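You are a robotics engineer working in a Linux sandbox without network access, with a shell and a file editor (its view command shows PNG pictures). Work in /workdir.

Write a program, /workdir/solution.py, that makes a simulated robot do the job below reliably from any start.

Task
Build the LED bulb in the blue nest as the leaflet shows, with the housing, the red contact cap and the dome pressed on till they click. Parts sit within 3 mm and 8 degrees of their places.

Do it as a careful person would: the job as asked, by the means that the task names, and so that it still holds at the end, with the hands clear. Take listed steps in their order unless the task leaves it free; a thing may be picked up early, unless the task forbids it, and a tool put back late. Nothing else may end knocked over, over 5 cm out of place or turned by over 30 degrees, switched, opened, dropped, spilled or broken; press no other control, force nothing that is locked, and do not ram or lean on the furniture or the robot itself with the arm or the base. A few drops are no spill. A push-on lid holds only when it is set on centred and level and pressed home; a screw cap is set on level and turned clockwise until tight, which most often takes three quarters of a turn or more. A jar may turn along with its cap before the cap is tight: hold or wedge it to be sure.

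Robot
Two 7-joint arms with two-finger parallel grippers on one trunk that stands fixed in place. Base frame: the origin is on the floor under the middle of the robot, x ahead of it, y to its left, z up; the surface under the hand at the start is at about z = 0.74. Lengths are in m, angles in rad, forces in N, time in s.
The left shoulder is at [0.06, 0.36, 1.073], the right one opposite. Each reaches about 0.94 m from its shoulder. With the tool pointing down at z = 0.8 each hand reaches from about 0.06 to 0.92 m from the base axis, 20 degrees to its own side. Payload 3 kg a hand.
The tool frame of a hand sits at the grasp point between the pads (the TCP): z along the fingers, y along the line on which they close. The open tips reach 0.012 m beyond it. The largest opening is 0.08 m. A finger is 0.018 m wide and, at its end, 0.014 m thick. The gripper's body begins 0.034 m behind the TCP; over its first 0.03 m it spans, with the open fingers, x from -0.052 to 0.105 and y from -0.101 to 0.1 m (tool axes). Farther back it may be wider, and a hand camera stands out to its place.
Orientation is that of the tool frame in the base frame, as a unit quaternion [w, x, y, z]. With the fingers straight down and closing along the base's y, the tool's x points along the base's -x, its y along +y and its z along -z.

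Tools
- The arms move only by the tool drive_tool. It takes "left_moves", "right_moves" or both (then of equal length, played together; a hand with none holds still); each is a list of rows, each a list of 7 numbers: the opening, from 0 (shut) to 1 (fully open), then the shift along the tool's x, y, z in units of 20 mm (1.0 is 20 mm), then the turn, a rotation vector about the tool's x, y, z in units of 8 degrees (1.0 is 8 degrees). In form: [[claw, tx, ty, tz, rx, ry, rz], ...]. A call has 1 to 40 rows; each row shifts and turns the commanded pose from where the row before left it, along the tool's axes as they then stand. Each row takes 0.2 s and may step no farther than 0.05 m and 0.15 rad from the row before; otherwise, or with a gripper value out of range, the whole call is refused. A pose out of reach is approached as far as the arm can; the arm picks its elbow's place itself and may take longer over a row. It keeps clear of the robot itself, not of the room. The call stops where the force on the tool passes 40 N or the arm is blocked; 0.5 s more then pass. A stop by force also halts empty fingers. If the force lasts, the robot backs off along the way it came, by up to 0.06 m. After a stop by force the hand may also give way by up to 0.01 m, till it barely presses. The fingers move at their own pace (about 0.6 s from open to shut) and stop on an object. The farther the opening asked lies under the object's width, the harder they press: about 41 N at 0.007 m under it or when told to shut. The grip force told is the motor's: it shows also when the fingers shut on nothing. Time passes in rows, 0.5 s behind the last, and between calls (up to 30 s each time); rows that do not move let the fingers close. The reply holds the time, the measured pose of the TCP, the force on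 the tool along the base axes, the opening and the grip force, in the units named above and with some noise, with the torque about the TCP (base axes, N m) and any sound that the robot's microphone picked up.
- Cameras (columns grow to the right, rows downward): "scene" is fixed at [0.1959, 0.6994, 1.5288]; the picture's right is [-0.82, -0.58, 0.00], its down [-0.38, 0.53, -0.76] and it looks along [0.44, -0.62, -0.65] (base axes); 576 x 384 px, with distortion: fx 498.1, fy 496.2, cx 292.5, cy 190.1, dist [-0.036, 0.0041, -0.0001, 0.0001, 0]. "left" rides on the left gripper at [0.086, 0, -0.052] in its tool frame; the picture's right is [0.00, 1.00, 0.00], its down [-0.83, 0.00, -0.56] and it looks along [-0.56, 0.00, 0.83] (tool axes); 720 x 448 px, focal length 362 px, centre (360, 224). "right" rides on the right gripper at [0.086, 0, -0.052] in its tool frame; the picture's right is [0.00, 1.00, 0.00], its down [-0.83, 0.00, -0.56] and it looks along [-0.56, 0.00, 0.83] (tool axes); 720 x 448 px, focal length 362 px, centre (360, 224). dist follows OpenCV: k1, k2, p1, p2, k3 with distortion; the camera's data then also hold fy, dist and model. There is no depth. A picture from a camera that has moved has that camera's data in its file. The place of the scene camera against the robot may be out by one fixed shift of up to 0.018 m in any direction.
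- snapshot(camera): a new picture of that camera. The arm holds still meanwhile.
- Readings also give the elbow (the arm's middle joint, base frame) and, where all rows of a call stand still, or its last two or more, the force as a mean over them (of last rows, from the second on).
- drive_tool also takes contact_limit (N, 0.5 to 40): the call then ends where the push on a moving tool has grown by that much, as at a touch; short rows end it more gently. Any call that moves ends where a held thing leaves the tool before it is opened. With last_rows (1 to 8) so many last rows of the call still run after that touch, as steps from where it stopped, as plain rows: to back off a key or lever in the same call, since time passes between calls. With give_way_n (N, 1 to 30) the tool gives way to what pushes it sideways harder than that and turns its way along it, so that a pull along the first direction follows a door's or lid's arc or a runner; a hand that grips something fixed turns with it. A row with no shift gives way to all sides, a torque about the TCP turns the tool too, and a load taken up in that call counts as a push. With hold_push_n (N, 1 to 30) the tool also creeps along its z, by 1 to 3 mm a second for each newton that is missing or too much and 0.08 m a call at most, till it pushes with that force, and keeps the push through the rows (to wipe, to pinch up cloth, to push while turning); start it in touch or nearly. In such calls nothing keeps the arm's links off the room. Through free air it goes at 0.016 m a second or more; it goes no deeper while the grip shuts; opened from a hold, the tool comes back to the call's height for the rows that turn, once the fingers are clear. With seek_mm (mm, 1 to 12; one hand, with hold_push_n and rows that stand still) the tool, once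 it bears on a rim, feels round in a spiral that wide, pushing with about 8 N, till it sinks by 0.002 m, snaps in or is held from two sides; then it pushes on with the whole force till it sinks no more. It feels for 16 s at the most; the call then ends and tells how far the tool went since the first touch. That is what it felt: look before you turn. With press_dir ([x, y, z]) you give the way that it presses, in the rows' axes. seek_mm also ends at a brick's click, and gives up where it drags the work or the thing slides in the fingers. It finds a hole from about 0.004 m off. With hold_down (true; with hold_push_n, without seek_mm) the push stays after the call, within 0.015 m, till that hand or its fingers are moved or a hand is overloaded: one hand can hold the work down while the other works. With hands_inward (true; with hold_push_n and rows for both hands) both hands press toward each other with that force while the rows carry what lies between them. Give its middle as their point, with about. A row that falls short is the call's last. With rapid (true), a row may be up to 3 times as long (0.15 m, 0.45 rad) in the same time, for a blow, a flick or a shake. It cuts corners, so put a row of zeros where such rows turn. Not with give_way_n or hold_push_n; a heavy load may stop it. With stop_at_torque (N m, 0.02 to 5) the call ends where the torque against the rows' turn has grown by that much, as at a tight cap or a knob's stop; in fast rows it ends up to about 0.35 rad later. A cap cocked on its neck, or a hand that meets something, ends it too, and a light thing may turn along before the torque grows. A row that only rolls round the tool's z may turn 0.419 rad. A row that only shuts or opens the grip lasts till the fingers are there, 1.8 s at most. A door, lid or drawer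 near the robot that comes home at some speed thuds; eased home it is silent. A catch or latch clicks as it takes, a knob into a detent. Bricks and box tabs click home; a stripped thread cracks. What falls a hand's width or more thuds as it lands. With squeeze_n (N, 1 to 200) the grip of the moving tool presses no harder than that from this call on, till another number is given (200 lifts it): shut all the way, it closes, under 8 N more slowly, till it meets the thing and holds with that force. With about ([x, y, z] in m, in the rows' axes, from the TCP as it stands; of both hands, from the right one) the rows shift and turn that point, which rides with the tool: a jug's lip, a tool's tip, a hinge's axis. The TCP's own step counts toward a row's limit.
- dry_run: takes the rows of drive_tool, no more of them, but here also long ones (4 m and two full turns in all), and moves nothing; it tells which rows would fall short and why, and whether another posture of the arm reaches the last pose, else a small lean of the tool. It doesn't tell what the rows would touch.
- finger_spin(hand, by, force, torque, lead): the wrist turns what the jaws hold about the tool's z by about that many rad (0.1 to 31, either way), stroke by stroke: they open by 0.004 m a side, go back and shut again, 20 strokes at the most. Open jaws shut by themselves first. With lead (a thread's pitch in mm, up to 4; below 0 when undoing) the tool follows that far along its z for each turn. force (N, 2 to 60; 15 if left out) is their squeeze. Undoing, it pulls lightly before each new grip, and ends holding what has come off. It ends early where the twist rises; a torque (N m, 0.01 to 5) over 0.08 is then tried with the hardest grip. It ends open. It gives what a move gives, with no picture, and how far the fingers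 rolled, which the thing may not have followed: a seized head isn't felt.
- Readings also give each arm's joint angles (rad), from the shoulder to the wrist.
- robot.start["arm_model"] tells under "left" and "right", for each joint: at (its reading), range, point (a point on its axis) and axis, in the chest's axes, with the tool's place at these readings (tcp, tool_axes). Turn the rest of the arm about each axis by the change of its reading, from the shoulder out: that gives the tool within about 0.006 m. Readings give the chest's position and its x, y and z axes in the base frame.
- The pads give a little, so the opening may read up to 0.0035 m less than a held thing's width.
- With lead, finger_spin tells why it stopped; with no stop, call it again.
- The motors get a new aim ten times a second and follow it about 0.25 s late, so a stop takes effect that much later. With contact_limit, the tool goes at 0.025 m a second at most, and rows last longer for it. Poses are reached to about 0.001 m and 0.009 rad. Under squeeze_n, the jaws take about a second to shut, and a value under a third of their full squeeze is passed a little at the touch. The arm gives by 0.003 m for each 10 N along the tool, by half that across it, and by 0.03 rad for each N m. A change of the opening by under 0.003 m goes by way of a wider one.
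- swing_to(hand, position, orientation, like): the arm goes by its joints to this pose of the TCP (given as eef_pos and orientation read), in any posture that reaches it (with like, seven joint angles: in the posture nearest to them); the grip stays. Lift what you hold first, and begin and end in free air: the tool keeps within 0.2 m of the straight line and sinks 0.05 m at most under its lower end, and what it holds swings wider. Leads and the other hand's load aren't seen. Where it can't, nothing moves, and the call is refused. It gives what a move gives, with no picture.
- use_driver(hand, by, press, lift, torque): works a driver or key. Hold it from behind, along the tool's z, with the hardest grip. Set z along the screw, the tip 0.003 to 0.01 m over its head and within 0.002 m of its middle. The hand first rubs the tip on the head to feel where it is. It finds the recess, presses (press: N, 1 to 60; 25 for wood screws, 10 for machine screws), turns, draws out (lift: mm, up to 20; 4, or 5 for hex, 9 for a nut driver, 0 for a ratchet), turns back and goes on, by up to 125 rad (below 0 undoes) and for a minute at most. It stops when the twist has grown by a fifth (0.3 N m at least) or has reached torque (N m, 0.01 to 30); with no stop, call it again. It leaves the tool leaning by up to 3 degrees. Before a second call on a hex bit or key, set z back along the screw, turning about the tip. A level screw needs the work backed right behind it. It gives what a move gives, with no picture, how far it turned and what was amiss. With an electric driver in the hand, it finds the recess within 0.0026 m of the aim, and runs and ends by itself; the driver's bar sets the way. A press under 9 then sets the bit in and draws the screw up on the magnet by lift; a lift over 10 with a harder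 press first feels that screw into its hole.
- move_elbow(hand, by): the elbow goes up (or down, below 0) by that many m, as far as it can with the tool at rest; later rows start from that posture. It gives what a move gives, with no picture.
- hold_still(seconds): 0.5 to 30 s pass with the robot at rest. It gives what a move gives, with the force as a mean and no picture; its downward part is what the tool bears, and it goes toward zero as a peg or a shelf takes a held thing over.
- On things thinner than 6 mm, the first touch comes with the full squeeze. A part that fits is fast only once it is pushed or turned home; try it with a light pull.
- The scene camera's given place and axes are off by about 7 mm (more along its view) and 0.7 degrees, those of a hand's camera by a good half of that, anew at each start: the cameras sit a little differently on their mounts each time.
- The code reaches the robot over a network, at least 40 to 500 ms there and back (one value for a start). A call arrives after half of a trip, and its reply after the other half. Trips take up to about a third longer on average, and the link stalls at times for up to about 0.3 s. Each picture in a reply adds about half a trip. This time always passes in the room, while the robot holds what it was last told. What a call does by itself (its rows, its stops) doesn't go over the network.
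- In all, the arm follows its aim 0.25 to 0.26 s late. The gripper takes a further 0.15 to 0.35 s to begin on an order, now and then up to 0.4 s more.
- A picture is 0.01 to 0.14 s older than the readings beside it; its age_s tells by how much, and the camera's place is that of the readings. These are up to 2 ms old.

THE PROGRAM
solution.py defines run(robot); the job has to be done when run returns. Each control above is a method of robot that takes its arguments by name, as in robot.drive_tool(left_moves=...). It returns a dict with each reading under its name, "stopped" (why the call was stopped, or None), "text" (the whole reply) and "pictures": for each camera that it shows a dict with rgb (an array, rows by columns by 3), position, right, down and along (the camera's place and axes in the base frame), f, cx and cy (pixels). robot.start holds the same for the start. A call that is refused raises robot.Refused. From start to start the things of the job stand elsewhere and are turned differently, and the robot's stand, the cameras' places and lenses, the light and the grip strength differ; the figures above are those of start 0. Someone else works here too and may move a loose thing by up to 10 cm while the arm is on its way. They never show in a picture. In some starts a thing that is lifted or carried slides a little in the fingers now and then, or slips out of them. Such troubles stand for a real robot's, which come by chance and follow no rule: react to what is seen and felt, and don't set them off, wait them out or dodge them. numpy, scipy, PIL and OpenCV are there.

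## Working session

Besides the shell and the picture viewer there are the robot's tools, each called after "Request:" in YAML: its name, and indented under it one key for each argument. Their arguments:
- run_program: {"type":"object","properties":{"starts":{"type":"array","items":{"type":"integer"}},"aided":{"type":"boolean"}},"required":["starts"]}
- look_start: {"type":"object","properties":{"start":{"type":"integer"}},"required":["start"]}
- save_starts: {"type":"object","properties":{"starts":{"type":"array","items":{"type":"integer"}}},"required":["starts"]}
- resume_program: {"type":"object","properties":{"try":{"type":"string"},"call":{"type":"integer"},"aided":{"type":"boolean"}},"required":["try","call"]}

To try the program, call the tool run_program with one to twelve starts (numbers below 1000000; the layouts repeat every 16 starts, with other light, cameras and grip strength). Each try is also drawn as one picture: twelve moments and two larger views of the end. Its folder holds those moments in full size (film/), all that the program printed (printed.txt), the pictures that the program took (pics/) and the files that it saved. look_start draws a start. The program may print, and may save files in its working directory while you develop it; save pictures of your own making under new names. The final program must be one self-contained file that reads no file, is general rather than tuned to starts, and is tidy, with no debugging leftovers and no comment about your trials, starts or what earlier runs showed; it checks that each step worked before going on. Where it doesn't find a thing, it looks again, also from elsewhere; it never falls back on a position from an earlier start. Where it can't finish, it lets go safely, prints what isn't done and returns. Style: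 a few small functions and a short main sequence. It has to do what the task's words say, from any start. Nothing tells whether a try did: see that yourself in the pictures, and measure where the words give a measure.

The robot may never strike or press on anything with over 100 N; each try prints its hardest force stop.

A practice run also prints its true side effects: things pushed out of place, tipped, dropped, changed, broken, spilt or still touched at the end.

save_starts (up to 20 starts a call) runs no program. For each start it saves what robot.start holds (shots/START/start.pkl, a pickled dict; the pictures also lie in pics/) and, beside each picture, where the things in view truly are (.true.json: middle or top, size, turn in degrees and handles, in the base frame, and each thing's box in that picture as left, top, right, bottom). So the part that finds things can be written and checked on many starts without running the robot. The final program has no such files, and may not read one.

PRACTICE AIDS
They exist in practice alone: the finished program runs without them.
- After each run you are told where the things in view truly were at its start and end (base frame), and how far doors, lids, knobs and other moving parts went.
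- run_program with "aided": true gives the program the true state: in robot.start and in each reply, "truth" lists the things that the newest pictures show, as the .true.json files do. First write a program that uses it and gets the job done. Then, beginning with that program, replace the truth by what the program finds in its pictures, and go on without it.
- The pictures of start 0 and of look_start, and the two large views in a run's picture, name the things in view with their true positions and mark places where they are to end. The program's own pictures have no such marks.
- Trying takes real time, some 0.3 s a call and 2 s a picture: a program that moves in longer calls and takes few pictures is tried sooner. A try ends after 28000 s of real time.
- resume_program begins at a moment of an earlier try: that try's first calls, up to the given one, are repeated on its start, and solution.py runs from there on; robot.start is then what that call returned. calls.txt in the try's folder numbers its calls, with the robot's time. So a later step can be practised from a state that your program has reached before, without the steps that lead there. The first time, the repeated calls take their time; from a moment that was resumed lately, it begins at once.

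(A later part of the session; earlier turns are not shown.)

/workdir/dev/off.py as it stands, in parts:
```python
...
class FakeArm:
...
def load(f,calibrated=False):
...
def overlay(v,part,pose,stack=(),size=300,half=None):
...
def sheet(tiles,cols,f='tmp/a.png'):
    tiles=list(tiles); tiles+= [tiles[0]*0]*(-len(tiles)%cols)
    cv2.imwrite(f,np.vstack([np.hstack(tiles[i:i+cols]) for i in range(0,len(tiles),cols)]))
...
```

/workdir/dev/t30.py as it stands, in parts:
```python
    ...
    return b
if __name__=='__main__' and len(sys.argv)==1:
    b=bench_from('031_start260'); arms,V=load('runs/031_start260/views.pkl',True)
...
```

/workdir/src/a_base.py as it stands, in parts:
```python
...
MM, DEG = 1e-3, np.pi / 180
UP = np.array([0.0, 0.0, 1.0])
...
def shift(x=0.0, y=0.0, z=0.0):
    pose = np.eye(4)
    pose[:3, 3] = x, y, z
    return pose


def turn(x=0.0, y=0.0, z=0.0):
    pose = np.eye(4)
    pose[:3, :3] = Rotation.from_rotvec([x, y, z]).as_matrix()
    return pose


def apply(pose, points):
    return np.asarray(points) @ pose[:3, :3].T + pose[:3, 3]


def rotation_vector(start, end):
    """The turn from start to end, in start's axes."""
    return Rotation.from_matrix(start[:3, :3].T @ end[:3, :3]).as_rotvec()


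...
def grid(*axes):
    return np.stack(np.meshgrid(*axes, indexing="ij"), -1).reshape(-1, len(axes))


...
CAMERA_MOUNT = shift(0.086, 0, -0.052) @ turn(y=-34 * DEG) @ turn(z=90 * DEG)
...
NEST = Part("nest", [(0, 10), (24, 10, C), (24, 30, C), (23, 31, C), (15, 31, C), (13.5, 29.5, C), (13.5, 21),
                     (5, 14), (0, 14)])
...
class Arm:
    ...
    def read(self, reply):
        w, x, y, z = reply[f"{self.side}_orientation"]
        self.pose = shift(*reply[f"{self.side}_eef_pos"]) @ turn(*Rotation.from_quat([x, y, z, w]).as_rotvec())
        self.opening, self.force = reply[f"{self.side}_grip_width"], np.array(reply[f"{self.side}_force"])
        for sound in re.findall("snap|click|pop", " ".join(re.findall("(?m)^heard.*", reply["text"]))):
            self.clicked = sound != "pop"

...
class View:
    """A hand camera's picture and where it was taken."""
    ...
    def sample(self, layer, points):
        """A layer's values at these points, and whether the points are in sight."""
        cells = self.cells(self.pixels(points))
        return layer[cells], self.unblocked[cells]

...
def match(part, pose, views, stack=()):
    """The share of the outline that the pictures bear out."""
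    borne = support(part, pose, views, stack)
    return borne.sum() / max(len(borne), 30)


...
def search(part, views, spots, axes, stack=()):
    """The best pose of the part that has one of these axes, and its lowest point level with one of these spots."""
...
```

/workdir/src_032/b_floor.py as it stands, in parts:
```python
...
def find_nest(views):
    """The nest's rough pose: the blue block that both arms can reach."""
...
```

```bash
cd /workdir && sed -n 860,1300p solution.py
```

```text
        if part in stack:
            leans = grid(*[np.arange(-12, 13, 1.5) * DEG] * 2)
            votes = [sum(view.votes(part, pose(lean), np.zeros((1, 3)), stack)[0] for view in views) for lean in leans]
            lean = max(map(fit, (self.lean, *leans[np.argsort(votes)[-4:]])),
                       key=lambda lean: merit(part, pose(lean), views, stack))
            if norm(lean - self.lean) >= least:
                change = self.stack_frame(lean) @ inv(self.stack_frame(self.lean))
                self.built.update({other: change @ self.built[other] for other in stack[1:]})
                self.lean = lean


# ---------------------------------------------------------------------------------------- grasps

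Hold = namedtuple("Hold", "cost skew held width")
Grasp = namedtuple("Grasp", "cost arm tool width gap over_nest")
SHORT = 3 * MM


def holds(part):
    """Ways to hold the part across its axis; skew is the hand's lean from it, held the part's pose in the hand."""
    for rank, (height, depth, width) in enumerate(part.holds):
        for skew in np.r_[-90:91:10, 150:211:10] * DEG:
            tool = shift(z=height) @ turn(y=skew) @ DOWN @ shift(z=depth - 0.012)
            if clearance(tool, part.surface, hand_boxes(width + 2 * MM)) > 0:
                yield Hold(2 * rank + abs(skew - np.pi * (skew > 2)) / (5 * DEG), skew, inv(tool), width)


def room(tool, points, width, gap):
    """The sideways room for fingers that open from that width by that gap a side; -1 if the hand meets the table."""
    if apply(tool, hand_points(width + 2 * gap))[:, 2].min() < TABLE + 0.8 * MM:
        return -1
    return clearance(tool, points[norm(points - tool[:3, 3], axis=1) < 0.2], hand_boxes(width + 2 * gap, width))


def plan_seating(bench, arm, part, held, width, slack=0.0):
    """The easiest tool pose for seating the part, or None; a part without a click may be let go SHORT of its seat."""
    home, points = bench.built[NEST] @ shift(z=part.seat + slack + (0 if part.clicks else SHORT)), bench.obstacles(part)
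    tools = [home @ turn(z=arm.bearing(home[:3, 3]) + yaw * DEG) @ inv(held) for yaw in range(-120, 121, 30)]
    for tool in sorted(tools, key=arm.strain):
        if tool[2, 2] < -0.4 and arm.strain(tool) < np.inf and room(tool, points, width, 0.004) > 2 * MM:
            return tool
    return None


def plan_standing(part, held, width):
    """The most upright pose, at height 0, in which the hand can put the part down; inverted if held by its foot."""
    skew = np.arctan2(held[0, 2], -held[2, 2])
    for lean in np.linspace(np.clip(skew, -1.1, 1.1) * (abs(skew) < 2), 0, 13):
        pose = turn(y=lean - skew)
        foot, hand = (apply(pose, points)[:, 2].min()
                      for points in (part.surface, apply(inv(held), hand_points(width + 0.016))))
        if hand > foot - 4 * MM:
            break
    return shift(z=-min(foot, hand)) @ pose


def grasps(bench, part, pose, points):
    """The grasps that keep clear of the points.

    over_nest is None where the part has to be set down or handed over, and gripped anew, before it can go in.
    """
    frame, found = standing(pose[:3, 3], pose[:3, 2]), []
    for hold, arm in product(holds(part), bench.arms):
        tools = [frame @ turn(z=spin * DEG) @ inv(hold.held) for spin in range(0, 360, 15)]
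        rooms = [(room(tool, points, hold.width, gap), gap, tool) for tool in tools
                 if tool[2, 2] < -0.6 and arm.strain(tool) < 20 for gap in (0.008, 0.003)]
        rooms = [entry for entry in rooms if entry[0] > 1.5 * MM]
        over_nest = plan_seating(bench, arm, part, hold.held, hold.width) if rooms else None
        if over_nest is not None:
            cost = hold.cost + arm.strain(over_nest)
        elif hold.skew < 2:
            cost = 50 + hold.cost / 10 + tilt(plan_standing(part, hold.held, hold.width)) / (5 * DEG)
        else:
            cost = 55 + hold.cost
        found += [Grasp(cost + arm.strain(tool) + (0.014 - space - gap) / MM + 5 * abs(tool[2, 1]),
                        arm, tool, hold.width, gap, over_nest) for space, gap, tool in rooms]
    return found


def hemmed_in(bench, part):
    """Whether the bulb, as it grows, will take the good grasps on this part away."""
    nest, pose, points = bench.built[NEST], bench.loose[part], bench.obstacles(part)
    if norm((pose - nest)[:2, 3]) > 0.2:
        return False
    bulb = [apply(nest @ shift(z=other.seat), other.surface) for other in STEPS[:STEPS.index(part)]]
    now, later = (min((grasp.cost for grasp in grasps(bench, part, pose, cloud)), default=np.inf)
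                  for cloud in (points, np.vstack([points, *bulb])))
    return later > now + 8


def plan_grasp(bench, part, pose):
    """The best grasp that the arm can carry out; one like an earlier try counts as worse."""
    def cost(grasp):
        return grasp.cost + 4 * sum(earlier.arm is grasp.arm and abs(earlier.tool - grasp.tool).max() < 0.2
                                    and norm((earlier.tool - grasp.tool)[:3, 3]) < 0.01 for earlier in bench.tried)

    for grasp in sorted(grasps(bench, part, pose, bench.obstacles(part)), key=cost)[:40]:
        bench.park(but=grasp.arm)
        onward = [] if grasp.over_nest is None else [shift(z=0.04) @ grasp.over_nest, grasp.over_nest]
        if grasp.arm.reaches(grasp.tool @ shift(z=-0.05), grasp.tool, shift(z=0.08) @ grasp.tool, *onward):
            bench.tried.append(grasp)
            return grasp
    raise Trouble(f"there is no way to grip the {part.name}")


# ------------------------------------------------------------------------------ handling a part

def settled(part, pose, views):
    """The pose, put right if the part seems to stand flat on the mat, a block or a peg."""
    level = TABLE + min((0, 0.008, 0.010, 0.015, 0.019), key=lambda level: abs(TABLE + level + 0.7 * MM - pose[2, 3]))
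    if tilt(pose) < 8 * DEG and abs(pose[2, 3] - level) < 4 * MM:
        upright = shift(*apply(pose, part.middle) - part.middle)
        flat = refine(part, upright, views, spread=(0.02, 0.02, 0.02, 1e-5, 1e-5))
        if match(part, flat, views) > match(part, pose, views) - 0.08:
            return shift(*flat[:2, 3], level)
    return pose


def confirm(bench, part, seen, views):
    """Makes sure that the part's pose in seen fits the pictures, and better than any other part's in that place."""
    if part not in winners([(likeness(other, pose, views), other, pose) for other, pose in seen.items()], 0.55):
        bench.doubted.append((part, bench.loose[part]))
        raise Trouble(f"the {part.name} is not where it was seen")


def examine(bench, part):
    """Takes a close look at a loose part, from two sides unless it plainly stands upright, and notes its pose."""
    pose = bench.loose[part]
    arm, middle = bench.arm_near(pose), apply(pose, part.middle)
    views = [bench.look_at(arm, middle, 40 * DEG * arm.sign, part)]
    seen = {part: refine(part, pose, views)}
    if tilt(seen[part]) > 6 * DEG or match(part, seen[part], views) < 0.77:
        views.append(bench.look_at(arm, middle, -40 * DEG * arm.sign, part))
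        near, level = np.arange(-0.012, 0.013, 0.002), max(TABLE, apply(pose, part.surface)[:, 2].min() - MM)
        spots, axes = grid(near, near, [0]) + [*middle[:2], level], directions(18 * DEG)
        seen[part] = max(refine(part, pose, views), search(part, views, spots, np.vstack([axes, part.lying])),
                         key=lambda pose: merit(part, pose, views))
        if 0.55 < match(part, seen[part], views) < 0.75:
            seen.update({other: search(other, views, spots, axes) for other in set(STEPS) - {part, *bench.built}})
    confirm(bench, part, seen, views)
    bench.loose[part] = settled(part, seen[part], views)


def squared(part, held):
    """The pose in the hand that the pads bring the part to: midway between them and parallel to them."""
    x, _, z = apply(held, part.middle)
    return shift(x, 0, z) @ turn(y=np.arctan2(held[0, 2], held[2, 2])) @ shift(*-part.middle)


def grip(arm, part, pose, tool, width, gap):
    """Feels its way in to the tool pose and shuts the fingers on the part."""
    arm.follow((tool @ shift(z=-0.006), 0.004), contact_limit=4)
    arm.steer(tool)
    if norm((arm.pose - tool)[:3, 3]) > 2.5 * MM:
        arm.follow((arm.aim @ shift(z=-sunk(part, inv(tool) @ pose)), 0.005))
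        raise Trouble(f"the fingers do not get round the {part.name}")
    arm.set_opening(0)
    arm.load, arm.held, arm.width = part, squared(part, inv(arm.pose) @ pose), width
    if not -0.004 < arm.opening - width < 0.002:
        arm.let_go(gap)
        raise Trouble(f"the {part.name} is not properly between the fingers")


def approach(bench, part, pose):
    """Plans a grasp and brings the open hand to where it begins; returns the grasp."""
    grasp = plan_grasp(bench, part, pose)
    grasp.arm.claw = (grasp.width + 2 * grasp.gap) / 0.08
    bench.travel(grasp.arm, grasp.tool @ shift(z=-max(0.03, sunk(part, inv(grasp.tool) @ pose) + 0.012)))
    return grasp


def pick(bench, part):
    """Takes a loose part after a last look, by way of the other hand if it is upside down; returns the arm with it."""
    examine(bench, part)
    pose = bench.loose[part]
    _, arm, tool, width, gap, _ = approach(bench, part, pose)
    views = [arm.look()]
    seen = refine(part, pose, views, spread=(0.02, 0.02, 0.02, 0.003, 0.003))
    confirm(bench, part, {part: seen}, views)
    correction = shift(*apply(seen - pose, part.middle)[:2])
    grip(arm, part, correction @ pose, correction @ tool, width, gap)
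    del bench.loose[part]
    return hand_over(bench, arm) if arm.held[2, 2] > 0.7 else arm


def hand_over(bench, giver):
    """Passes a load that is held by its foot to the other hand, which faces the first; returns that hand."""
    part, (taker,) = giver.load, set(bench.arms) - {giver}
    meeting = standing((0.5, 0, 1.0), (0, -giver.sign, 0))
    bench.travel(giver, min((meeting @ turn(z=spin * DEG) @ inv(giver.held) for spin in (45, 135, 225, 315)),
                            key=giver.strain))
    giver.raise_elbow()
    check_hold(giver, [giver.look()])
    pose, fingers = giver.pose @ giver.held, apply(giver.pose, hand_points(giver.width))
    hold = next(hold for hold in holds(part) if hold.skew == 0)
    tool = min((pose @ turn(z=spin * DEG) @ inv(hold.held) for spin in (90, -90)), key=taker.strain)
    while room(tool @ shift(z=MM), fingers, hold.width, 0.008) < MM:
        tool = tool @ shift(z=-0.3 * MM)
    taker.claw = (hold.width + 0.016) / 0.08
    bench.move(taker, tool @ shift(z=-0.11))
    try:
        taker.raise_elbow()
        taker.follow((tool @ shift(z=-sunk(part, hold.held) - 0.02), 0.015))
        grip(taker, part, pose, tool, hold.width, 0.008)
        giver.let_go(0.006)
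    finally:
        free = giver if taker.load else taker
        free.follow((free.aim @ shift(z=-0.05), 0.015))
    return taker


def check_hold(arm, views):
    """Notes where the views show the load to sit in the fingers."""
    part = arm.load
    poses = [refine(part, arm.pose @ arm.held, views, spread=(0.005, 0.001, 0.005, 0.002, 0.2))]
    if match(part, poses[0], views) < 0.7:
        near, grip = np.arange(-0.012, 0.0121, 0.001), shift(z=part.holds[0, 0])
        slides = grid(near, [0], near) @ arm.pose[:3, :3].T
        for pitch in np.arange(-30, 31, 6) * DEG:
            pose = arm.pose @ arm.held @ grip @ turn(y=pitch) @ inv(grip)
            pose = shift(*slides[views[0].votes(part, pose, slides, ()).argmax()]) @ pose
            poses.append(refine(part, pose, views, spread=(0.005, 0.001, 0.005, 0.002, 0.2), restarts=0))
    pose = max(poses, key=lambda pose: merit(part, pose, views) + 10 * (pose is poses[0]))
    if match(part, pose, views) > 0.5:
        arm.held = squared(part, inv(arm.pose) @ pose)


def set_down(bench, arm):
    """Stands the load on a free spot of the mat, as upright as the hand can."""
    part, points = arm.load, bench.obstacles(arm.load)
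    free = cv2.distanceTransform(np.uint8(bench.relief(part) <= TABLE), cv2.DIST_L2, 3).ravel() * CELL
    free *= (CELLS[:, 0] > 0.42) & (norm(CELLS - bench.built[NEST][:2, 3], axis=1) > 0.15)
    spot = shift(*CELLS[np.argmax(np.minimum(free, 0.07) - 0.15 * norm(CELLS - [0.5, 0], axis=1))], TABLE + MM)
    tools = [spot @ turn(z=yaw * DEG) @ plan_standing(part, arm.held, arm.width) @ inv(arm.held)
             for yaw in range(0, 360, 30)]
    tools.sort(key=lambda tool: (room(tool, points, arm.width, 0.008) < 2 * MM, arm.strain(tool)))
    bench.park(but=arm)
    tool = next((tool for tool in tools if arm.reaches(shift(z=0.08) @ tool, tool)), tools[0])
    bench.move(arm, shift(z=0.012) @ tool)
    arm.follow((shift(z=-2 * MM) @ tool, MM), contact_limit=3)
    bench.loose[part] = arm.pose @ arm.held
    arm.let_go(0.008)


def on_axis(bench, part, height):
    """The point of a built-in part's axis at that height over the table."""
    foot, axis = bench.built[part][:3, 3], bench.built[part][:3, 2]
    return foot + axis * (TABLE + height - foot[2]) / axis[2]


def press_home(arm, goal, depth):
    """Feels its way down to the goal, moving aside where it is pushed aside; tells whether the load is home."""
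    part = arm.load
    for force in (6, 6, 8, 12, 16, 20):
        arm.follow((shift(z=-force / 2 * MM) @ goal, MM), contact_limit=force)
        arm.rest()
        gap, push = (arm.pose - goal)[2, 3], arm.force * [1, 1, 0]
        if arm.clicked and part.clicks or gap < min(depth / 2, SHORT + 1.5 * MM) and (force == 20 or not part.clicks):
            return True
        if gap > depth / 2 and force > (8 if norm(push) > 0.8 else 6):
            break
        if norm(push) > 0.8:
            aside = shift(*push / norm(push) * 0.7 * MM)
            goal = aside @ goal
            arm.follow((aside @ arm.aim, MM))
    return False


def insert(bench, arm):
    """Enters the load at the top of the stack, brings it home and lets go.

    A second try follows a new look at the hold and the stack's lean, a third feels round for the opening.
    """
    def holding(other, height, rise=0.0):
        tool = plan_seating(bench, arm, part, arm.held, arm.width, slack=1.5 * MM)
        if tool is None:
            raise Trouble(f"the {part.name} needs a better grip")
        return shift(*on_axis(bench, other, height) + UP * rise - (tool @ arm.held)[:3, 3]) @ tool

    part, mouth = arm.load, (arm.load.goes_on, arm.load.mouth)
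    above = max(other.seat + other.height for other in bench.built) + 0.008 - part.mouth
    bench.travel(arm, holding(*mouth, above))
    for attempt in range(3):
        views = [arm.look()]
        check_hold(arm, views)
        if attempt:
            bench.note_lean(views, least=2 * DEG)
        if norm(bench.lean) > 4.5 * DEG:
            raise Trouble("the bulb leans in the nest")
        bench.disturbed, arm.clicked = True, False
        arm.steer(holding(*mouth, 2.5 * MM))
        arm.follow((holding(*mouth, -2 * MM), MM), contact_limit=3 if attempt == 2 else 6)
        if attempt == 2:
            arm.seek()
        is_home = press_home(arm, holding(part.lines_up_with, part.seat), part.mouth - part.seat)
        if is_home and (arm.clicked or not part.clicks or attempt):
            arm.let_go(0.004)
            return
        arm.follow((shift(z=(holding(*mouth, above) - arm.pose)[2, 3]) @ arm.aim, 0.004))
    raise Trouble(f"the {part.name} does not go in")


def look_at_stack(bench, part):
    """Views of the part's place in the nest from two sides; notes the stack's lean."""
    nest = bench.built[NEST]
    arm = next((arm for arm in bench.arms if norm((arm.pose - nest)[:2, 3]) < 0.1), bench.arm_near(nest))
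    views = [bench.look_at(arm, apply(nest, UP * (part.seat + part.height)), side * DEG) for side in (-40, 40)]
    bench.note_lean(views)
    bench.disturbed = False
    return views


def find_on_stack(bench, part, views):
    """The part's pose in or just over its place in the stack; None if the views are better explained without it."""
    def borne_out(poses):
        return sum(merit(other, pose, views, tuple(poses)) for other, pose in poses.items())

    stack, frame, near = tuple(bench.built), bench.stack_frame(bench.lean), np.arange(-0.004, 0.005, 0.002)
    middles = apply(frame, grid(near, near, np.arange(part.seat, part.mouth + 0.003, 0.002)) + part.middle)
    pose = search(part, views, middles - apply(resting(part, frame[:3, 2]), part.middle), [frame[:3, 2]], stack)
    gain = borne_out({**bench.built, part: pose}) - borne_out(bench.built)
    too_low = (inv(frame) @ pose)[2, 3] < part.seat - 3 * MM
    return pose if match(part, pose, views, stack) > 0.5 and gain > 20 and not too_low else None


def is_seated(part, offset, clicked, pressed):
    """Whether a part with this pose relative to its place sits there; without its click, only if pressed fully home."""
    *aside, high = apply(offset, part.middle) - part.middle
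    aligned = norm(aside) < 3 * MM and tilt(offset) < 7 * DEG
    if part.clicks:
        return clicked or pressed and aligned and high < 1.2 * MM
    return aligned and high < 2.7 * MM


def check_stack(bench, part, pressed):
    """Looks at the nest and notes whether the part sits in its place there, lies loose on top or is missing."""
    views, base = look_at_stack(bench, part), part.goes_on
    pose, place = find_on_stack(bench, part, views), bench.stack_frame(bench.lean) @ shift(z=part.seat)
    if pose is None:
        if base not in (NEST, HOUSING):
            bench.built[base] = refine(base, bench.built[base], views, tuple(bench.built),
                                       spread=(0.002, 0.002, 0.0005, 0.05, 0.05))
    elif is_seated(part, inv(place) @ pose, any(arm.clicked for arm in bench.arms), pressed):
        bench.loose.pop(part, None)
        bench.built[part] = place if part in (HOUSING, DOME) else shift(z=(place - pose)[2, 3]) @ pose
        bench.note_lean(views)
        for arm in bench.arms:
            arm.clicked = False
    else:
        bench.loose[part] = pose


def straighten(bench, limit):
    """Takes the stack by its dome or housing and brings it upright, if it leans by more than the limit."""
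    part = DOME if DOME in bench.built else HOUSING
    if bench.disturbed:
        look_at_stack(bench, part)
    if norm(bench.lean) > limit:
        _, arm, tool, width, gap, _ = approach(bench, part, bench.built[part])
        bench.disturbed = True
        grip(arm, part, bench.built[part], tool, width, gap)
        arm.steer(bench.built[NEST] @ inv(bench.stack_frame(bench.lean)) @ tool)
        arm.let_go(0.002)
        look_at_stack(bench, part)
    if norm(bench.lean) > limit:
        raise Trouble("the bulb leans in the nest")


# -------------------------------------------------------------------------------------- the job

def empty_hands(bench):
    for arm in bench.arms:
        if arm.load:
            set_down(bench, arm)


def find(bench, part):
    """Looks over the table for the part, unless its place is known."""
    if part not in bench.loose:
        bench.survey()
    if part not in bench.loose:
        raise Trouble(f"the {part.name} is not in sight")


def make_way(bench, part):
    """Moves the part to a free spot if the bulb would get in the way of picking it."""
    find(bench, part)
    if hemmed_in(bench, part):
        set_down(bench, pick(bench, part))


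def build_in(bench, part):
    """Picks the part, seats it and checks it; after a setback the nest is looked at first."""
    if bench.disturbed or part not in bench.loose:
        check_stack(bench, part, pressed=False)
    if part not in bench.built:
        persist(bench, straighten, 2.5 * DEG, attempts=2)
        find(bench, part)
        insert(bench, pick(bench, part))
        check_stack(bench, part, pressed=True)
    if part not in bench.built:
        raise Trouble(f"the {part.name} does not sit in its place")


def persist(bench, action, *arguments, attempts):
    """Repeats the action till it works, with empty hands and a new look for its part; tells whether it did."""
    for _ in range(attempts):
        try:
            empty_hands(bench)
            action(bench, *arguments)
            return True
        except (Trouble, bench.robot.Refused) as trouble:
            print(f"Setback: {trouble}.")
            bench.loose = {part: pose for part, pose in bench.loose.items() if part not in arguments}
    return False


def build(bench):
    """Does the job as far as it goes; tells how it ended."""
    if not persist(bench, Bench.survey, attempts=4):
        return "Not done: the nest was not found, so no part is built in."
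    for part in STEPS:
        persist(bench, make_way, part, attempts=2)
    for done, part in enumerate(STEPS):
        if not persist(bench, build_in, part, attempts=10):
            return f"Not done: {', '.join(part.name for part in STEPS[done:])} not built in."
    if not persist(bench, straighten, 1.5 * DEG, attempts=4):
        return "Not done: the bulb is built, but it leans in the nest."
    return "The bulb is built."


def run(robot):
    bench = Bench(robot)
    outcome = build(bench)
    persist(bench, Bench.park, attempts=3)
    print(outcome)
```

View /workdir/runs/032_start307/pics/289_right.png

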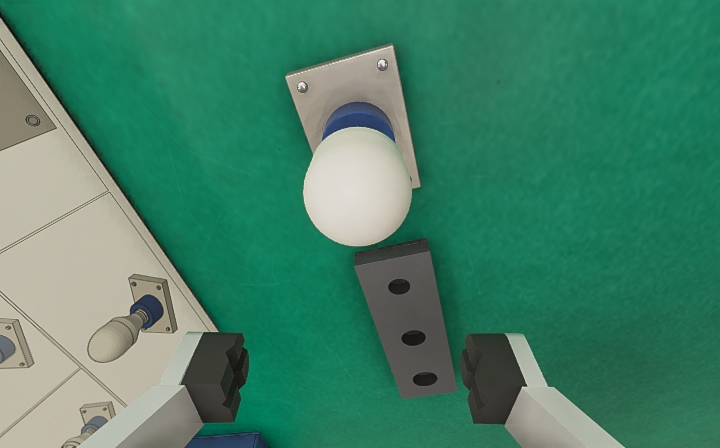

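```bash
cd /workdir && cmp solution.py runs/032_start307/solution.py && echo same; head -c 1500 runs/032_start307/calls.txt; echo; grep -ci "click\|snap[^s]\|thud" runs/032_start3*/calls.txt; cat dev/sum.py | head -60; ls dev
```

```text
same
1 2.5 s drive_tool
2 3.6 s move_elbow
3 5.7 s drive_tool
4 7.0 s hold_still
5 7.3 s snapshot
6 9.7 s drive_tool
7 11.0 s hold_still
8 11.3 s snapshot
9 13.7 s drive_tool
10 15.0 s hold_still
11 15.3 s snapshot
12 17.8 s drive_tool
13 19.1 s hold_still
14 19.4 s snapshot
15 22.8 s drive_tool
16 23.9 s move_elbow
17 27.1 s drive_tool
18 28.4 s hold_still
19 28.8 s snapshot
20 31.2 s drive_tool
21 32.5 s hold_still
22 32.8 s snapshot
23 35.4 s drive_tool
24 36.7 s hold_still
25 37.0 s snapshot
26 39.4 s drive_tool
27 40.7 s hold_still
28 41.0 s snapshot
29 46.7 s drive_tool
30 48.0 s hold_still
31 48.3 s snapshot
32 52.1 s drive_tool
33 53.4 s hold_still
34 53.7 s snapshot
35 56.1 s drive_tool
36 57.4 s hold_still
37 57.7 s snapshot
38 61.5 s drive_tool
39 62.8 s hold_still
40 63.1 s snapshot
41 73.7 s drive_tool
42 75.3 s move_elbow
43 78.9 s drive_tool
44 80.2 s hold_still
45 80.6 s snapshot
46 84.4 s drive_tool
47 85.7 s hold_still
48 86.0 s snapshot
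49 88.3 s drive_tool
50 89.6 s hold_still
51 90.0 s snapshot
52 93.8 s drive_tool
53 95.1 s hold_still
54 95.4 s snapshot
55 127.7 s drive_tool
56 129.1 s hold_still
57 129.4 s snapshot
58 135.0 s dry_run
59 138.6 s drive_tool
60 139.9 s hold_still
61 140.3 s snapshot
62 142.9 s drive_tool
63 144.1 s drive_tool
64 145.2 s drive_tool
65 146.2 s drive_tool
66 148.1 s drive_tool
67 150.3 s drive_tool
68 151.6 s hold_still
69 151.9 s snapshot
70 154.2 s drive_tool
71 156.0 s drive_tool
72 159.0 s drive_tool
73 160.3 s hold_still
74 1
runs/032_start300/calls.txt:0
runs/032_start301/calls.txt:0
runs/032_start302/calls.txt:0
runs/032_start303/calls.txt:0
runs/032_start304/calls.txt:0
runs/032_start305/calls.txt:0
runs/032_start306/calls.txt:0
runs/032_start307/calls.txt:0
runs/032_start308/calls.txt:0
runs/032_start309/calls.txt:0
runs/032_start310/calls.txt:0
runs/032_start311/calls.txt:0
import sys,re,glob
for d in sorted(sum((glob.glob('/workdir/runs/'+a+'*') for a in sys.argv[1:]),[]),key=lambda d:(d.split('_')[0],int(d.split('start')[-1]))):
    try: L=open(d+'/log.txt').read().splitlines()
    except OSError: continue
    out=[]; prev=None
    for i,l in enumerate(L):
        w=l.split(); c=w[0] if w else ''
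        t=re.sub(r' +',' ',' '.join(w[2:])).replace('[ ','[')
        if t.startswith(('DROP','TROUBLE','YES','hand_over','set_down','Traceback','straighten')): out.append(c+' '+t[:60].replace('TROUBLE the ','! ').replace(' has slipped out of the fingers',' out'))
        if 'seek_mm' in t: out.append(c+' SEEK')
        if t.startswith('seated') and 'False [' in t or 'RIVAL' in t or 'heard: pop' in t: out.append(c+' '+t[-110:])
        m=re.match(r'lean \[(.*?)\] tt (\d+)',t)
        if m:
            a=sum(float(x)**2 for x in m[1].split())**.5
            if (a>2 or abs(a-int(m[2]))>1.6) and not (out and out[-1].startswith(c+' lean')): out.append(f'{c} lean {a:.1f}/{m[2]}')
        if t.startswith('.dry'): out.append(c+' dry')
        m=re.match(r'cost ([\d.]+)',t)
        if m and float(m[1])>8: out.append(c+' '+t.replace(' direct True',''))
        m=re.search(r'match \[(.*)\]',t)
        if m and min(map(float,m[1].split(',')))<.7: out.append(c+' '+t.split(' at ')[0]+' '+m[0])
        m=re.match(r'held \[(.*?)\] axis \[(.*?)\] (.*?) at',t)
        if m:
            h=[float(x) for x in (m[1]+' '+m[2]).split()]
            if prev and prev[0]==m[3] and 'check_hold' in L[i-1] and max(abs(a-b) for a,b in zip(h[:3],prev[1]))>1.8: out.append(f'{c} slide {m[3]} {h[0]-prev[1][0]:.1f} {h[2]-prev[1][2]:.1f}')
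            prev=(m[3],h)
        m=re.search(r'^(?:held.*\] |built )?([a-z ]+) at .* ERR \[(.*?)\] true tilt (\d+) age 0',t)
        if m and max(abs(float(x)) for x in m[2].split())>(2 if t.startswith(('held','built')) else 4): out.append(f'{c} ERR {t[:5]} {m[1]} {m[2]}')
        if t.startswith('.drive') and 'stopped' in t and 'TOUCH' not in t: out.append(c+' '+t[t.index('stopped'):][:70])
    snaps=sum('snap' in l for l in L)
    print(d.split('/')[-1],f'snaps {snaps}',*out,sep=' | ')
ba.py
ba2.py
ba3.py
ba4.py
collect.py
e1.py
e10.py
e11.py
e2.py
e3.py
e4.py
e5.py
e6.py
e7.py
e8.py
e9.py
ed.py
lib0.py
log.py
meas.py
off.py
prof.py
prof2.py
show.sh
sum.py
t1.py
t10.py
t11.py
t12.py
t13.py
t14.py
t15.py
t16.py
t2.py
t20.py
t21.py
t22.py
t23.py
t24.py
t25.py
t26.py
t27.py
t27b.py
t28.py
t29.py
t3.py
t30.py
t31.py
t4.py
t5.py
t6.py
t7.py
t8.py
t9.py
```

```bash
cd /workdir && ls runs/032_start305/pics | grep png | head -40; cat runs/032_start305/printed.txt; cat runs/032_start305/pics/055_left.json
```

```text
000_left.png
000_right.png
000_scene.png
006_left.png
009_left.png
013_left.png
016_left.png
023_right.png
026_right.png
030_right.png
033_right.png
037_right.png
041_right.png
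044_right.png
048_right.png
055_left.png
058_left.png
062_left.png
065_left.png
072_right.png
075_right.png
079_right.png
082_right.png
086_right.png
090_right.png
093_right.png
097_right.png
103_left.png
107_left.png
110_left.png
114_left.png
120_right.png
124_right.png
129_right.png
136_right.png
146_right.png
149_right.png
155_left.png
159_left.png
166_left.png
Setback: the nest is not clearly in sight.
The bulb is built.
{"position": [0.4188, 0.401, 1.1016], "right": [0.0012, 1.0, 0.0035], "down": [0.97, -0.0021, 0.2432], "along": [0.2432, 0.0031, -0.97], "f": 361.9, "cx": 360.0, "cy": 224.0, "age_s": 0.035}
```

```bash
cd /workdir && python -c "
from PIL import Image
fs=['037','041','044','048','086','090','093','097']
im=Image.new('RGB',(720*2,448*4))
for i,f in enumerate(fs):
    im.paste(Image.open(f'runs/032_start305/pics/{f}_right.png'),((i//4)*720,(i%4)*448))
im.save('/tmp/m305.png')
"; cat dev/off.py
```

```text
"""offline helpers"""
import pickle,glob,sys,time,types,json
src=''.join(open(f).read() for f in sorted(glob.glob('/workdir/src/[a-z]_*.py')))
exec(compile(src,'src','exec'),globals())
np.set_printoptions(precision=2, suppress=True, linewidth=200)
class FakeArm:
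    def __init__(s,side): s.side=side; s.sign=1 if side=='left' else -1; s.mount=CAMERA_MOUNT
def load(f,calibrated=False):
    arms={s:FakeArm(s) for s in ('left','right')}; V=[]
    for l in pickle.load(open(f,'rb')):
        if isinstance(l,tuple):
            P=np.eye(4); P[:3,:3]=l[4]; P[:3,3]=l[3]; l=dict(tag=l[0],side=l[2],pose=P,opening=.08,pic=l[5],truth=None,mount=CAMERA_MOUNT)
        if l['pic']['rgb'].ndim<3: l['pic']['rgb']=cv2.imdecode(l['pic']['rgb'],1)
        A=arms[l['side']]; A.pose=l.get('after',l['pose']); A.opening=l['opening']
        v=View(A,l['pic']); v.tag=l['tag']; v.truth=l['truth']; v.rgb=l['pic']['rgb']; v.log=l; V.append(v)
        if calibrated: A.mount=l['mount']
    return arms,V
def overlay(v,part,pose,stack=(),size=300,half=None):
    pts,px,n=v.outline(part,inv(v.camera)@pose,stack)
    c=v.pixels(apply(pose,UP*part.height/2)); half=half or max(20,1.35*max(part.radius,part.height/2)*v.focal/norm(pose[:3,3]-v.camera[:3,3]))
    z=size/2/half; M=np.array([[-z,0,size/2+z*c[0]],[0,-z,size/2+z*c[1]]])
    t=cv2.warpAffine(v.rgb[:,:,::-1].copy(),M,(size,size),flags=cv2.INTER_CUBIC)
    if len(px):
        o,w=v.nearest_edges(px,n,1.5); s=w*np.exp(-(o/1.2)**4)
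        for p,k in zip(px@M[:,:2].T+M[:,2],s): cv2.circle(t,(int(p[0]*16),int(p[1]*16)),14,(255,0,255) if k>.5 else (0,0,255),-1,cv2.LINE_AA,4)
    return t
def sheet(tiles,cols,f='tmp/a.png'):
    tiles=list(tiles); tiles+= [tiles[0]*0]*(-len(tiles)%cols)
    cv2.imwrite(f,np.vstack([np.hstack(tiles[i:i+cols]) for i in range(0,len(tiles),cols)]))
DEBUG=True
NAMES={'screw shell':SHELL,'lamp housing':HOUSING,'driver':DRIVER,'heat sink':SINK,'diode board':BOARD,'contact cap':CAP,'opal dome':DOME}
```

View /tmp/m305.png

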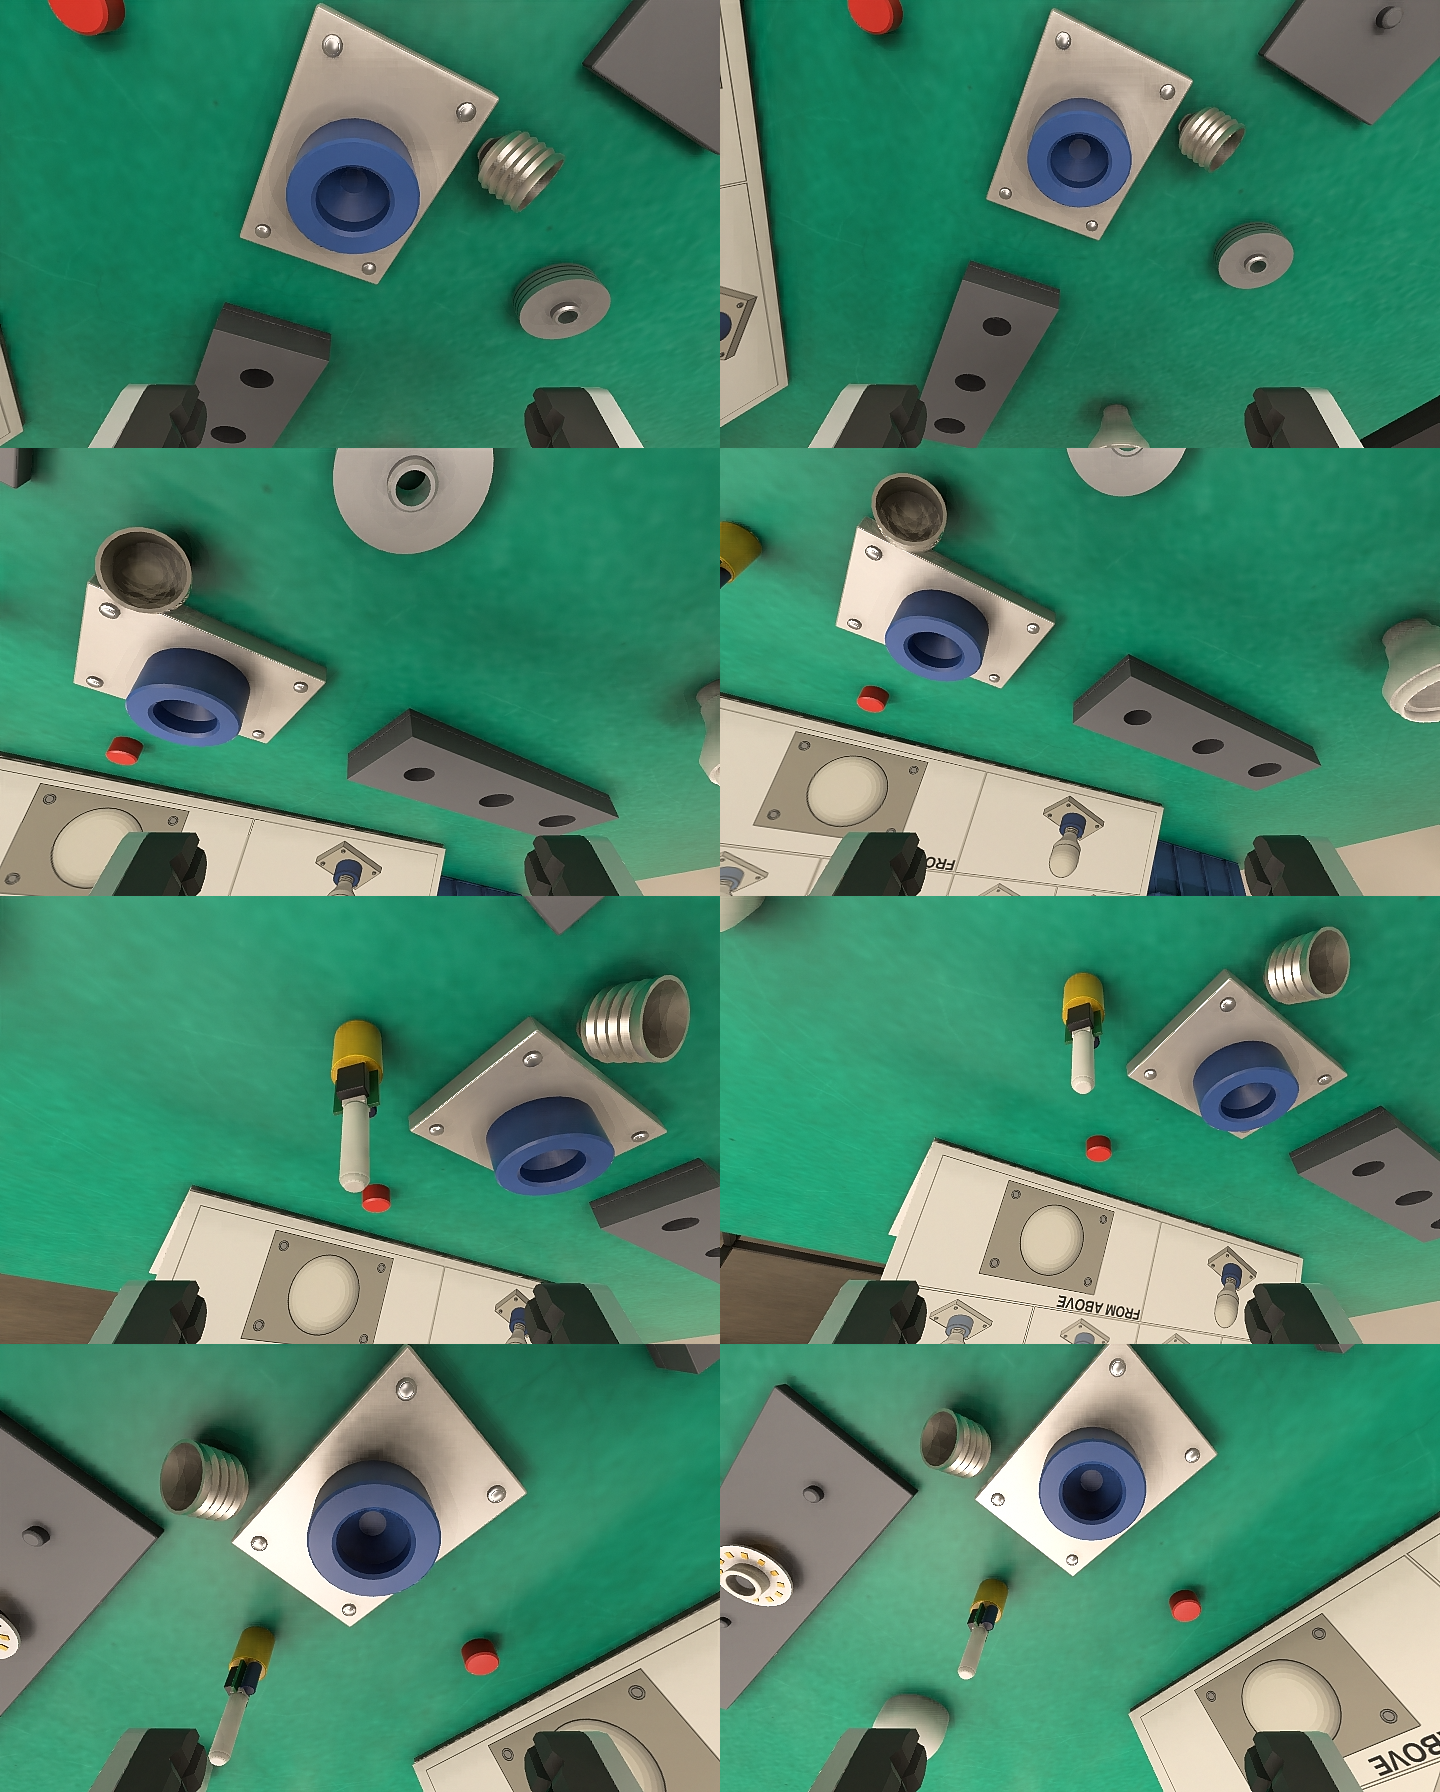

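```bash
cd /workdir && cat > dev/t32.py <<'EOF'
exec(open('dev/off.py').read())
from PIL import Image
import os
def view_from(path):
    j=json.load(open(path.replace('.png','.json')))
    cam=np.eye(4); R=np.array([j['right'],j['down'],j['along']]).T
    u,_,vt=np.linalg.svd(R); cam[:3,:3]=u@vt; cam[:3,3]=j['position']
    side='left' if 'left' in path else 'right'
    A=FakeArm(side); A.pose=cam@inv(CAMERA_MOUNT); A.opening=.08
    rgb=np.array(Image.open(path).convert('RGB'))
    v=View(A,dict(rgb=rgb,f=j['f'],cx=j['cx'],cy=j['cy'])); v.rgb=rgb; v.path=path
    return v
if __name__=='__main__':
  for d in sys.argv[1:]:
    fs=[f for f in sorted(glob.glob(d+'/pics/*.png')) if not os.path.basename(f).startswith('000')]
    V=[view_from(f) for f in fs[:16]]
    nest=find_nest(V[:8]); near=np.arange(-0.021,0.022,0.002); out=[]; tiles=[]
    for v in V[8:]:
        if v.sample(v.unblocked, apply(nest, NEST.surface))[1].mean()>0.5:
            pose=search(NEST,[v],apply(nest,grid(near,near,[-0.008,-0.004,0,0.004,0.008])),[UP])
            out.append(round(match(NEST,pose,[v]),2)); tiles.append(overlay(v,NEST,pose))
        else: out.append(None)
    print(d,*out)
    sheet(tiles,4,'tmp/a.png')
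EOF
for d in runs/032_start3*; do python dev/t32.py $d; done; python dev/t32.py runs/032_start305
```

```text
runs/032_start300 0.76 0.87 0.83 0.89 0.97 0.94 0.98 0.87
runs/032_start301 0.87 0.92 0.91 0.95 0.95 0.9 0.95 0.85
runs/032_start302 0.84 0.92 0.87 0.95 0.93 0.94 0.95 0.85
runs/032_start303 0.75 0.86 0.8 0.88 0.94 0.91 0.97 0.85
runs/032_start304 0.85 0.87 0.83 0.92 0.95 0.91 0.97 0.86
runs/032_start305 0.71 0.69 0.9 0.41 None None 0.85 None
runs/032_start306 0.86 0.92 0.84 0.93 0.95 0.95 0.97 0.87
runs/032_start307 0.87 0.9 0.89 0.94 0.96 0.93 0.98 0.36
runs/032_start308 0.85 0.93 0.89 0.94 0.95 0.92 0.97 0.85
runs/032_start309 0.86 0.91 0.88 0.93 0.95 0.93 0.97 0.85
runs/032_start310 0.84 0.93 0.9 0.96 0.96 0.95 0.98 0.83
runs/032_start311 0.8 0.9 0.83 0.9 0.96 0.93 0.97 0.86
runs/032_start305 0.71 0.69 0.9 0.41 None None 0.85 None
```

View /workdir/tmp/a.png

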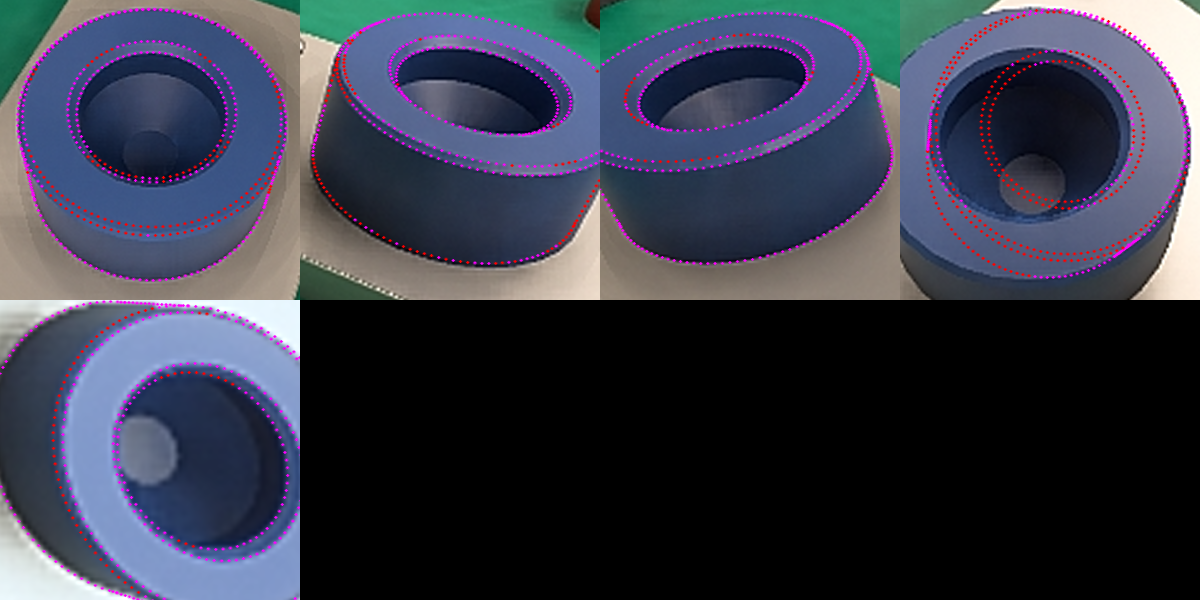

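```bash
cd /workdir && ls shots | wc -l; cat > dev/t33.py <<'EOF'
exec(open('dev/off.py').read())
for f in sorted(glob.glob('shots/*/start.pkl'),key=lambda f:int(f.split('/')[1])):
    s=pickle.load(open(f,'rb')); out=[]
    for side in ('left','right'):
        w,x,y,z=s[side+'_orientation']; T=shift(*s[side+'_eef_pos'])@turn(*Rotation.from_quat([x,y,z,w]).as_rotvec())
        p=s['pictures'][side]; cam=np.eye(4); R=np.array([p['right'],p['down'],p['along']]).T
        u,_,vt=np.linalg.svd(R); cam[:3,:3]=u@vt; cam[:3,3]=p['position']
        d=inv(CAMERA_MOUNT)@inv(T)@cam
        out+=[d[:3,3]/MM, rotation_vector(np.eye(4),d)/DEG, round(p['f'])]
    print(f.split('/')[1],*out)
EOF
python dev/t33.py; for d in runs/032_start3*; do echo $d $(cat $d/pics/000_right.json); done
```

```text
24
0 [ 1.   -0.1  -1.28] [-0.15 -0.05 -0.03] 362 [-0.1   0.45 -0.66] [-0.19 -0.04 -0.04] 362
1 [-0.3  -0.39  0.94] [-0.22  0.01 -0.08] 362 [ 0.4  -0.11 -0.56] [-0.22  0.02 -0.06] 362
2 [ 0.7   0.11 -0.53] [-0.15 -0.15 -0.03] 362 [-0.4  -0.11 -0.56] [-0.17 -0.14 -0.  ] 362
3 [-0.2  -0.66 -1.17] [-0.19 -0.04 -0.04] 362 [ 0.2   0.14 -0.75] [-0.17 -0.05 -0.04] 362
4 [ 0.8  -0.33 -0.58] [-0.2  -0.03 -0.04] 362 [-0.3  -0.08 -0.78] [-0.23 -0.04 -0.04] 362
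5 [-0.4  -0.52 -1.2 ] [-0.22 -0.05 -0.03] 362 [ 0.2   0.14 -1.11] [-0.22 -0.05 -0.02] 362
6 [ 0.1  -0.61 -0.89] [-0.17 -0.    0.02] 362 [ 0.3   0.14 -0.75] [-0.17  0.02  0.01] 362
7 [-0.8   0.17 -0.61] [-0.17 -0.07  0.09] 362 [-0.5   0.06 -0.8 ] [-0.17 -0.07  0.1 ] 362
8 [-0.1   0.92 -0.47] [-0.22 -0.11  0.11] 362 [-0.4   0.12 -0.89] [-0.23 -0.11  0.12] 362
9 [-0.6  -0.61 -0.89] [-0.2  -0.03  0.02] 362 [ 0.2   0.2  -0.83] [-0.19 -0.03 -0.01] 362
10 [-0.6   0.72 -0.36] [-0.24 -0.03  0.02] 362 [-0.2   0.09 -1.03] [-0.24 -0.05  0.  ] 362
11 [-0.9  -0.16 -1.19] [-0.3  -0.03  0.04] 362 [ 0.1  -0.6  -1.25] [-0.29 -0.03  0.05] 362
12 [ 0.6  -0.41 -1.  ] [-0.2   0.03 -0.01] 362 [ 0.    0.28 -0.78] [-0.18  0.03 -0.02] 362
13 [-0.3   0.09 -0.67] [-0.19  0.    0.07] 362 [-0.1  -0.19 -0.61] [-0.2  -0.    0.07] 362
14 [-0.9  -0.3  -0.81] [-0.2  -0.03 -0.01] 362 [ 0.5   0.06 -0.8 ] [-0.19 -0.04 -0.01] 362
15 [-0.7   0.47 -0.52] [-0.29 -0.08 -0.03] 362 [ 0.    0.06 -1.16] [-0.29 -0.1  -0.05] 362
16 [-0.3  -0.24 -0.89] [-0.19 -0.07 -0.03] 362 [ 0.1   0.09 -0.67] [-0.2  -0.09 -0.03] 362
17 [-0.4   0.56 -0.47] [-0.23 -0.06 -0.07] 362 [-0.1   0.2  -1.19] [-0.23 -0.06 -0.06] 362
21 [ 0.2  -0.22 -1.11] [-0.21  0.03  0.05] 362 [ 0.2  -0.05 -0.64] [-0.19  0.01  0.06] 362
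33 [-0.7   0.14 -0.75] [-0.21  0.05 -0.01] 362 [ 0.   -0.24 -0.89] [-0.17  0.03  0.01] 362
37 [-0.6  -0.63 -1.03] [-0.25 -0.06  0.03] 362 [ 0.2  -0.11 -0.92] [-0.24 -0.05  0.03] 362
1001 [ 0.9  -0.16 -0.83] [-0.19 -0.06  0.02] 362 [-0.1   0.23 -0.69] [-0.21 -0.07 -0.01] 362
54321 [-0.9  -0.47 -0.92] [-0.2   0.08  0.02] 362 [ 0.3  -0.11 -0.92] [-0.18  0.06  0.03] 362
999999 [-0.7   0.11 -0.53] [-0.23 -0.09  0.13] 362 [-0.18 -0.17 -0.81] [-0.2   0.03  0.09] 362
runs/032_start300 {"position": [0.4387, -0.3111, 1.1424], "right": [-0.0004, 1.0, -0.0004], "down": [0.8273, 0.0006, 0.5617], "along": [0.5617, -0.0, -0.8273], "f": 361.9, "cx": 360.0, "cy": 224.0, "age_s": 0.04}
runs/032_start301 {"position": [0.319, -0.0669, 1.1308], "right": [-0.0012, 1.0, -0.0009], "down": [0.8261, 0.0016, 0.5635], "along": [0.5635, -0.0001, -0.8261], "f": 361.9, "cx": 360.0, "cy": 224.0, "age_s": 0.04}
runs/032_start302 {"position": [0.4042, -0.2392, 1.048], "right": [-0.0001, 1.0, 0.0004], "down": [0.8265, -0.0002, 0.5628], "along": [0.5628, 0.0004, -0.8265], "f": 361.9, "cx": 360.0, "cy": 224.0, "age_s": 0.127}
runs/032_start303 {"position": [0.4643, -0.2093, 1.0576], "right": [-0.0001, 1.0, -0.0002], "down": [0.8265, 0.0001, 0.5628], "along": [0.5628, -0.0002, -0.8265], "f": 361.9, "cx": 360.0, "cy": 224.0, "age_s": 0.031}
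runs/032_start304 {"position": [0.5248, -0.1678, 1.0633], "right": [-0.0004, 1.0, 0.0016], "down": [0.8272, -0.0006, 0.5619], "along": [0.5619, 0.0015, -0.8272], "f": 361.9, "cx": 360.0, "cy": 224.0, "age_s": 0.03}
runs/032_start305 {"position": [0.4238, -0.2448, 1.0671], "right": [0.0005, 1.0, -0.0001], "down": [0.8272, -0.0004, 0.562], "along": [0.562, -0.0004, -0.8272], "f": 361.9, "cx": 360.0, "cy": 224.0, "age_s": 0.03}
runs/032_start306 {"position": [0.4669, -0.2151, 1.0611], "right": [0.0019, 1.0, 0.0008], "down": [0.8275, -0.0021, 0.5614], "along": [0.5614, -0.0004, -0.8275], "f": 361.9, "cx": 360.0, "cy": 224.0, "age_s": 0.133}
runs/032_start307 {"position": [0.3623, -0.2688, 1.1167], "right": [0.0006, 1.0, -0.0], "down": [0.8263, -0.0005, 0.5632], "along": [0.5632, -0.0004, -0.8263], "f": 361.9, "cx": 360.0, "cy": 224.0, "age_s": 0.033}
runs/032_start308 {"position": [0.4427, -0.3238, 1.0722], "right": [-0.0005, 1.0, -0.0005], "down": [0.8277, 0.0007, 0.5612], "along": [0.5612, -0.0001, -0.8277], "f": 361.9, "cx": 360.0, "cy": 224.0, "age_s": 0.028}
runs/032_start309 {"position": [0.5108, -0.1668, 1.1201], "right": [0.0019, 1.0, -0.0002], "down": [0.8257, -0.0014, 0.564], "along": [0.564, -0.0012, -0.8257], "f": 361.9, "cx": 360.0, "cy": 224.0, "age_s": 0.028}
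runs/032_start310 {"position": [0.3912, -0.3021, 1.1343], "right": [0.0003, 1.0, -0.0003], "down": [0.8267, -0.0, 0.5627], "along": [0.5627, -0.0004, -0.8267], "f": 361.9, "cx": 360.0, "cy": 224.0, "age_s": 0.03}
runs/032_start311 {"position": [0.4854, -0.4006, 1.0919], "right": [-0.0, 1.0, 0.0026], "down": [0.8286, -0.0015, 0.5599], "along": [0.5599, 0.0022, -0.8286], "f": 361.9, "cx": 360.0, "cy": 224.0, "age_s": 0.018}
```

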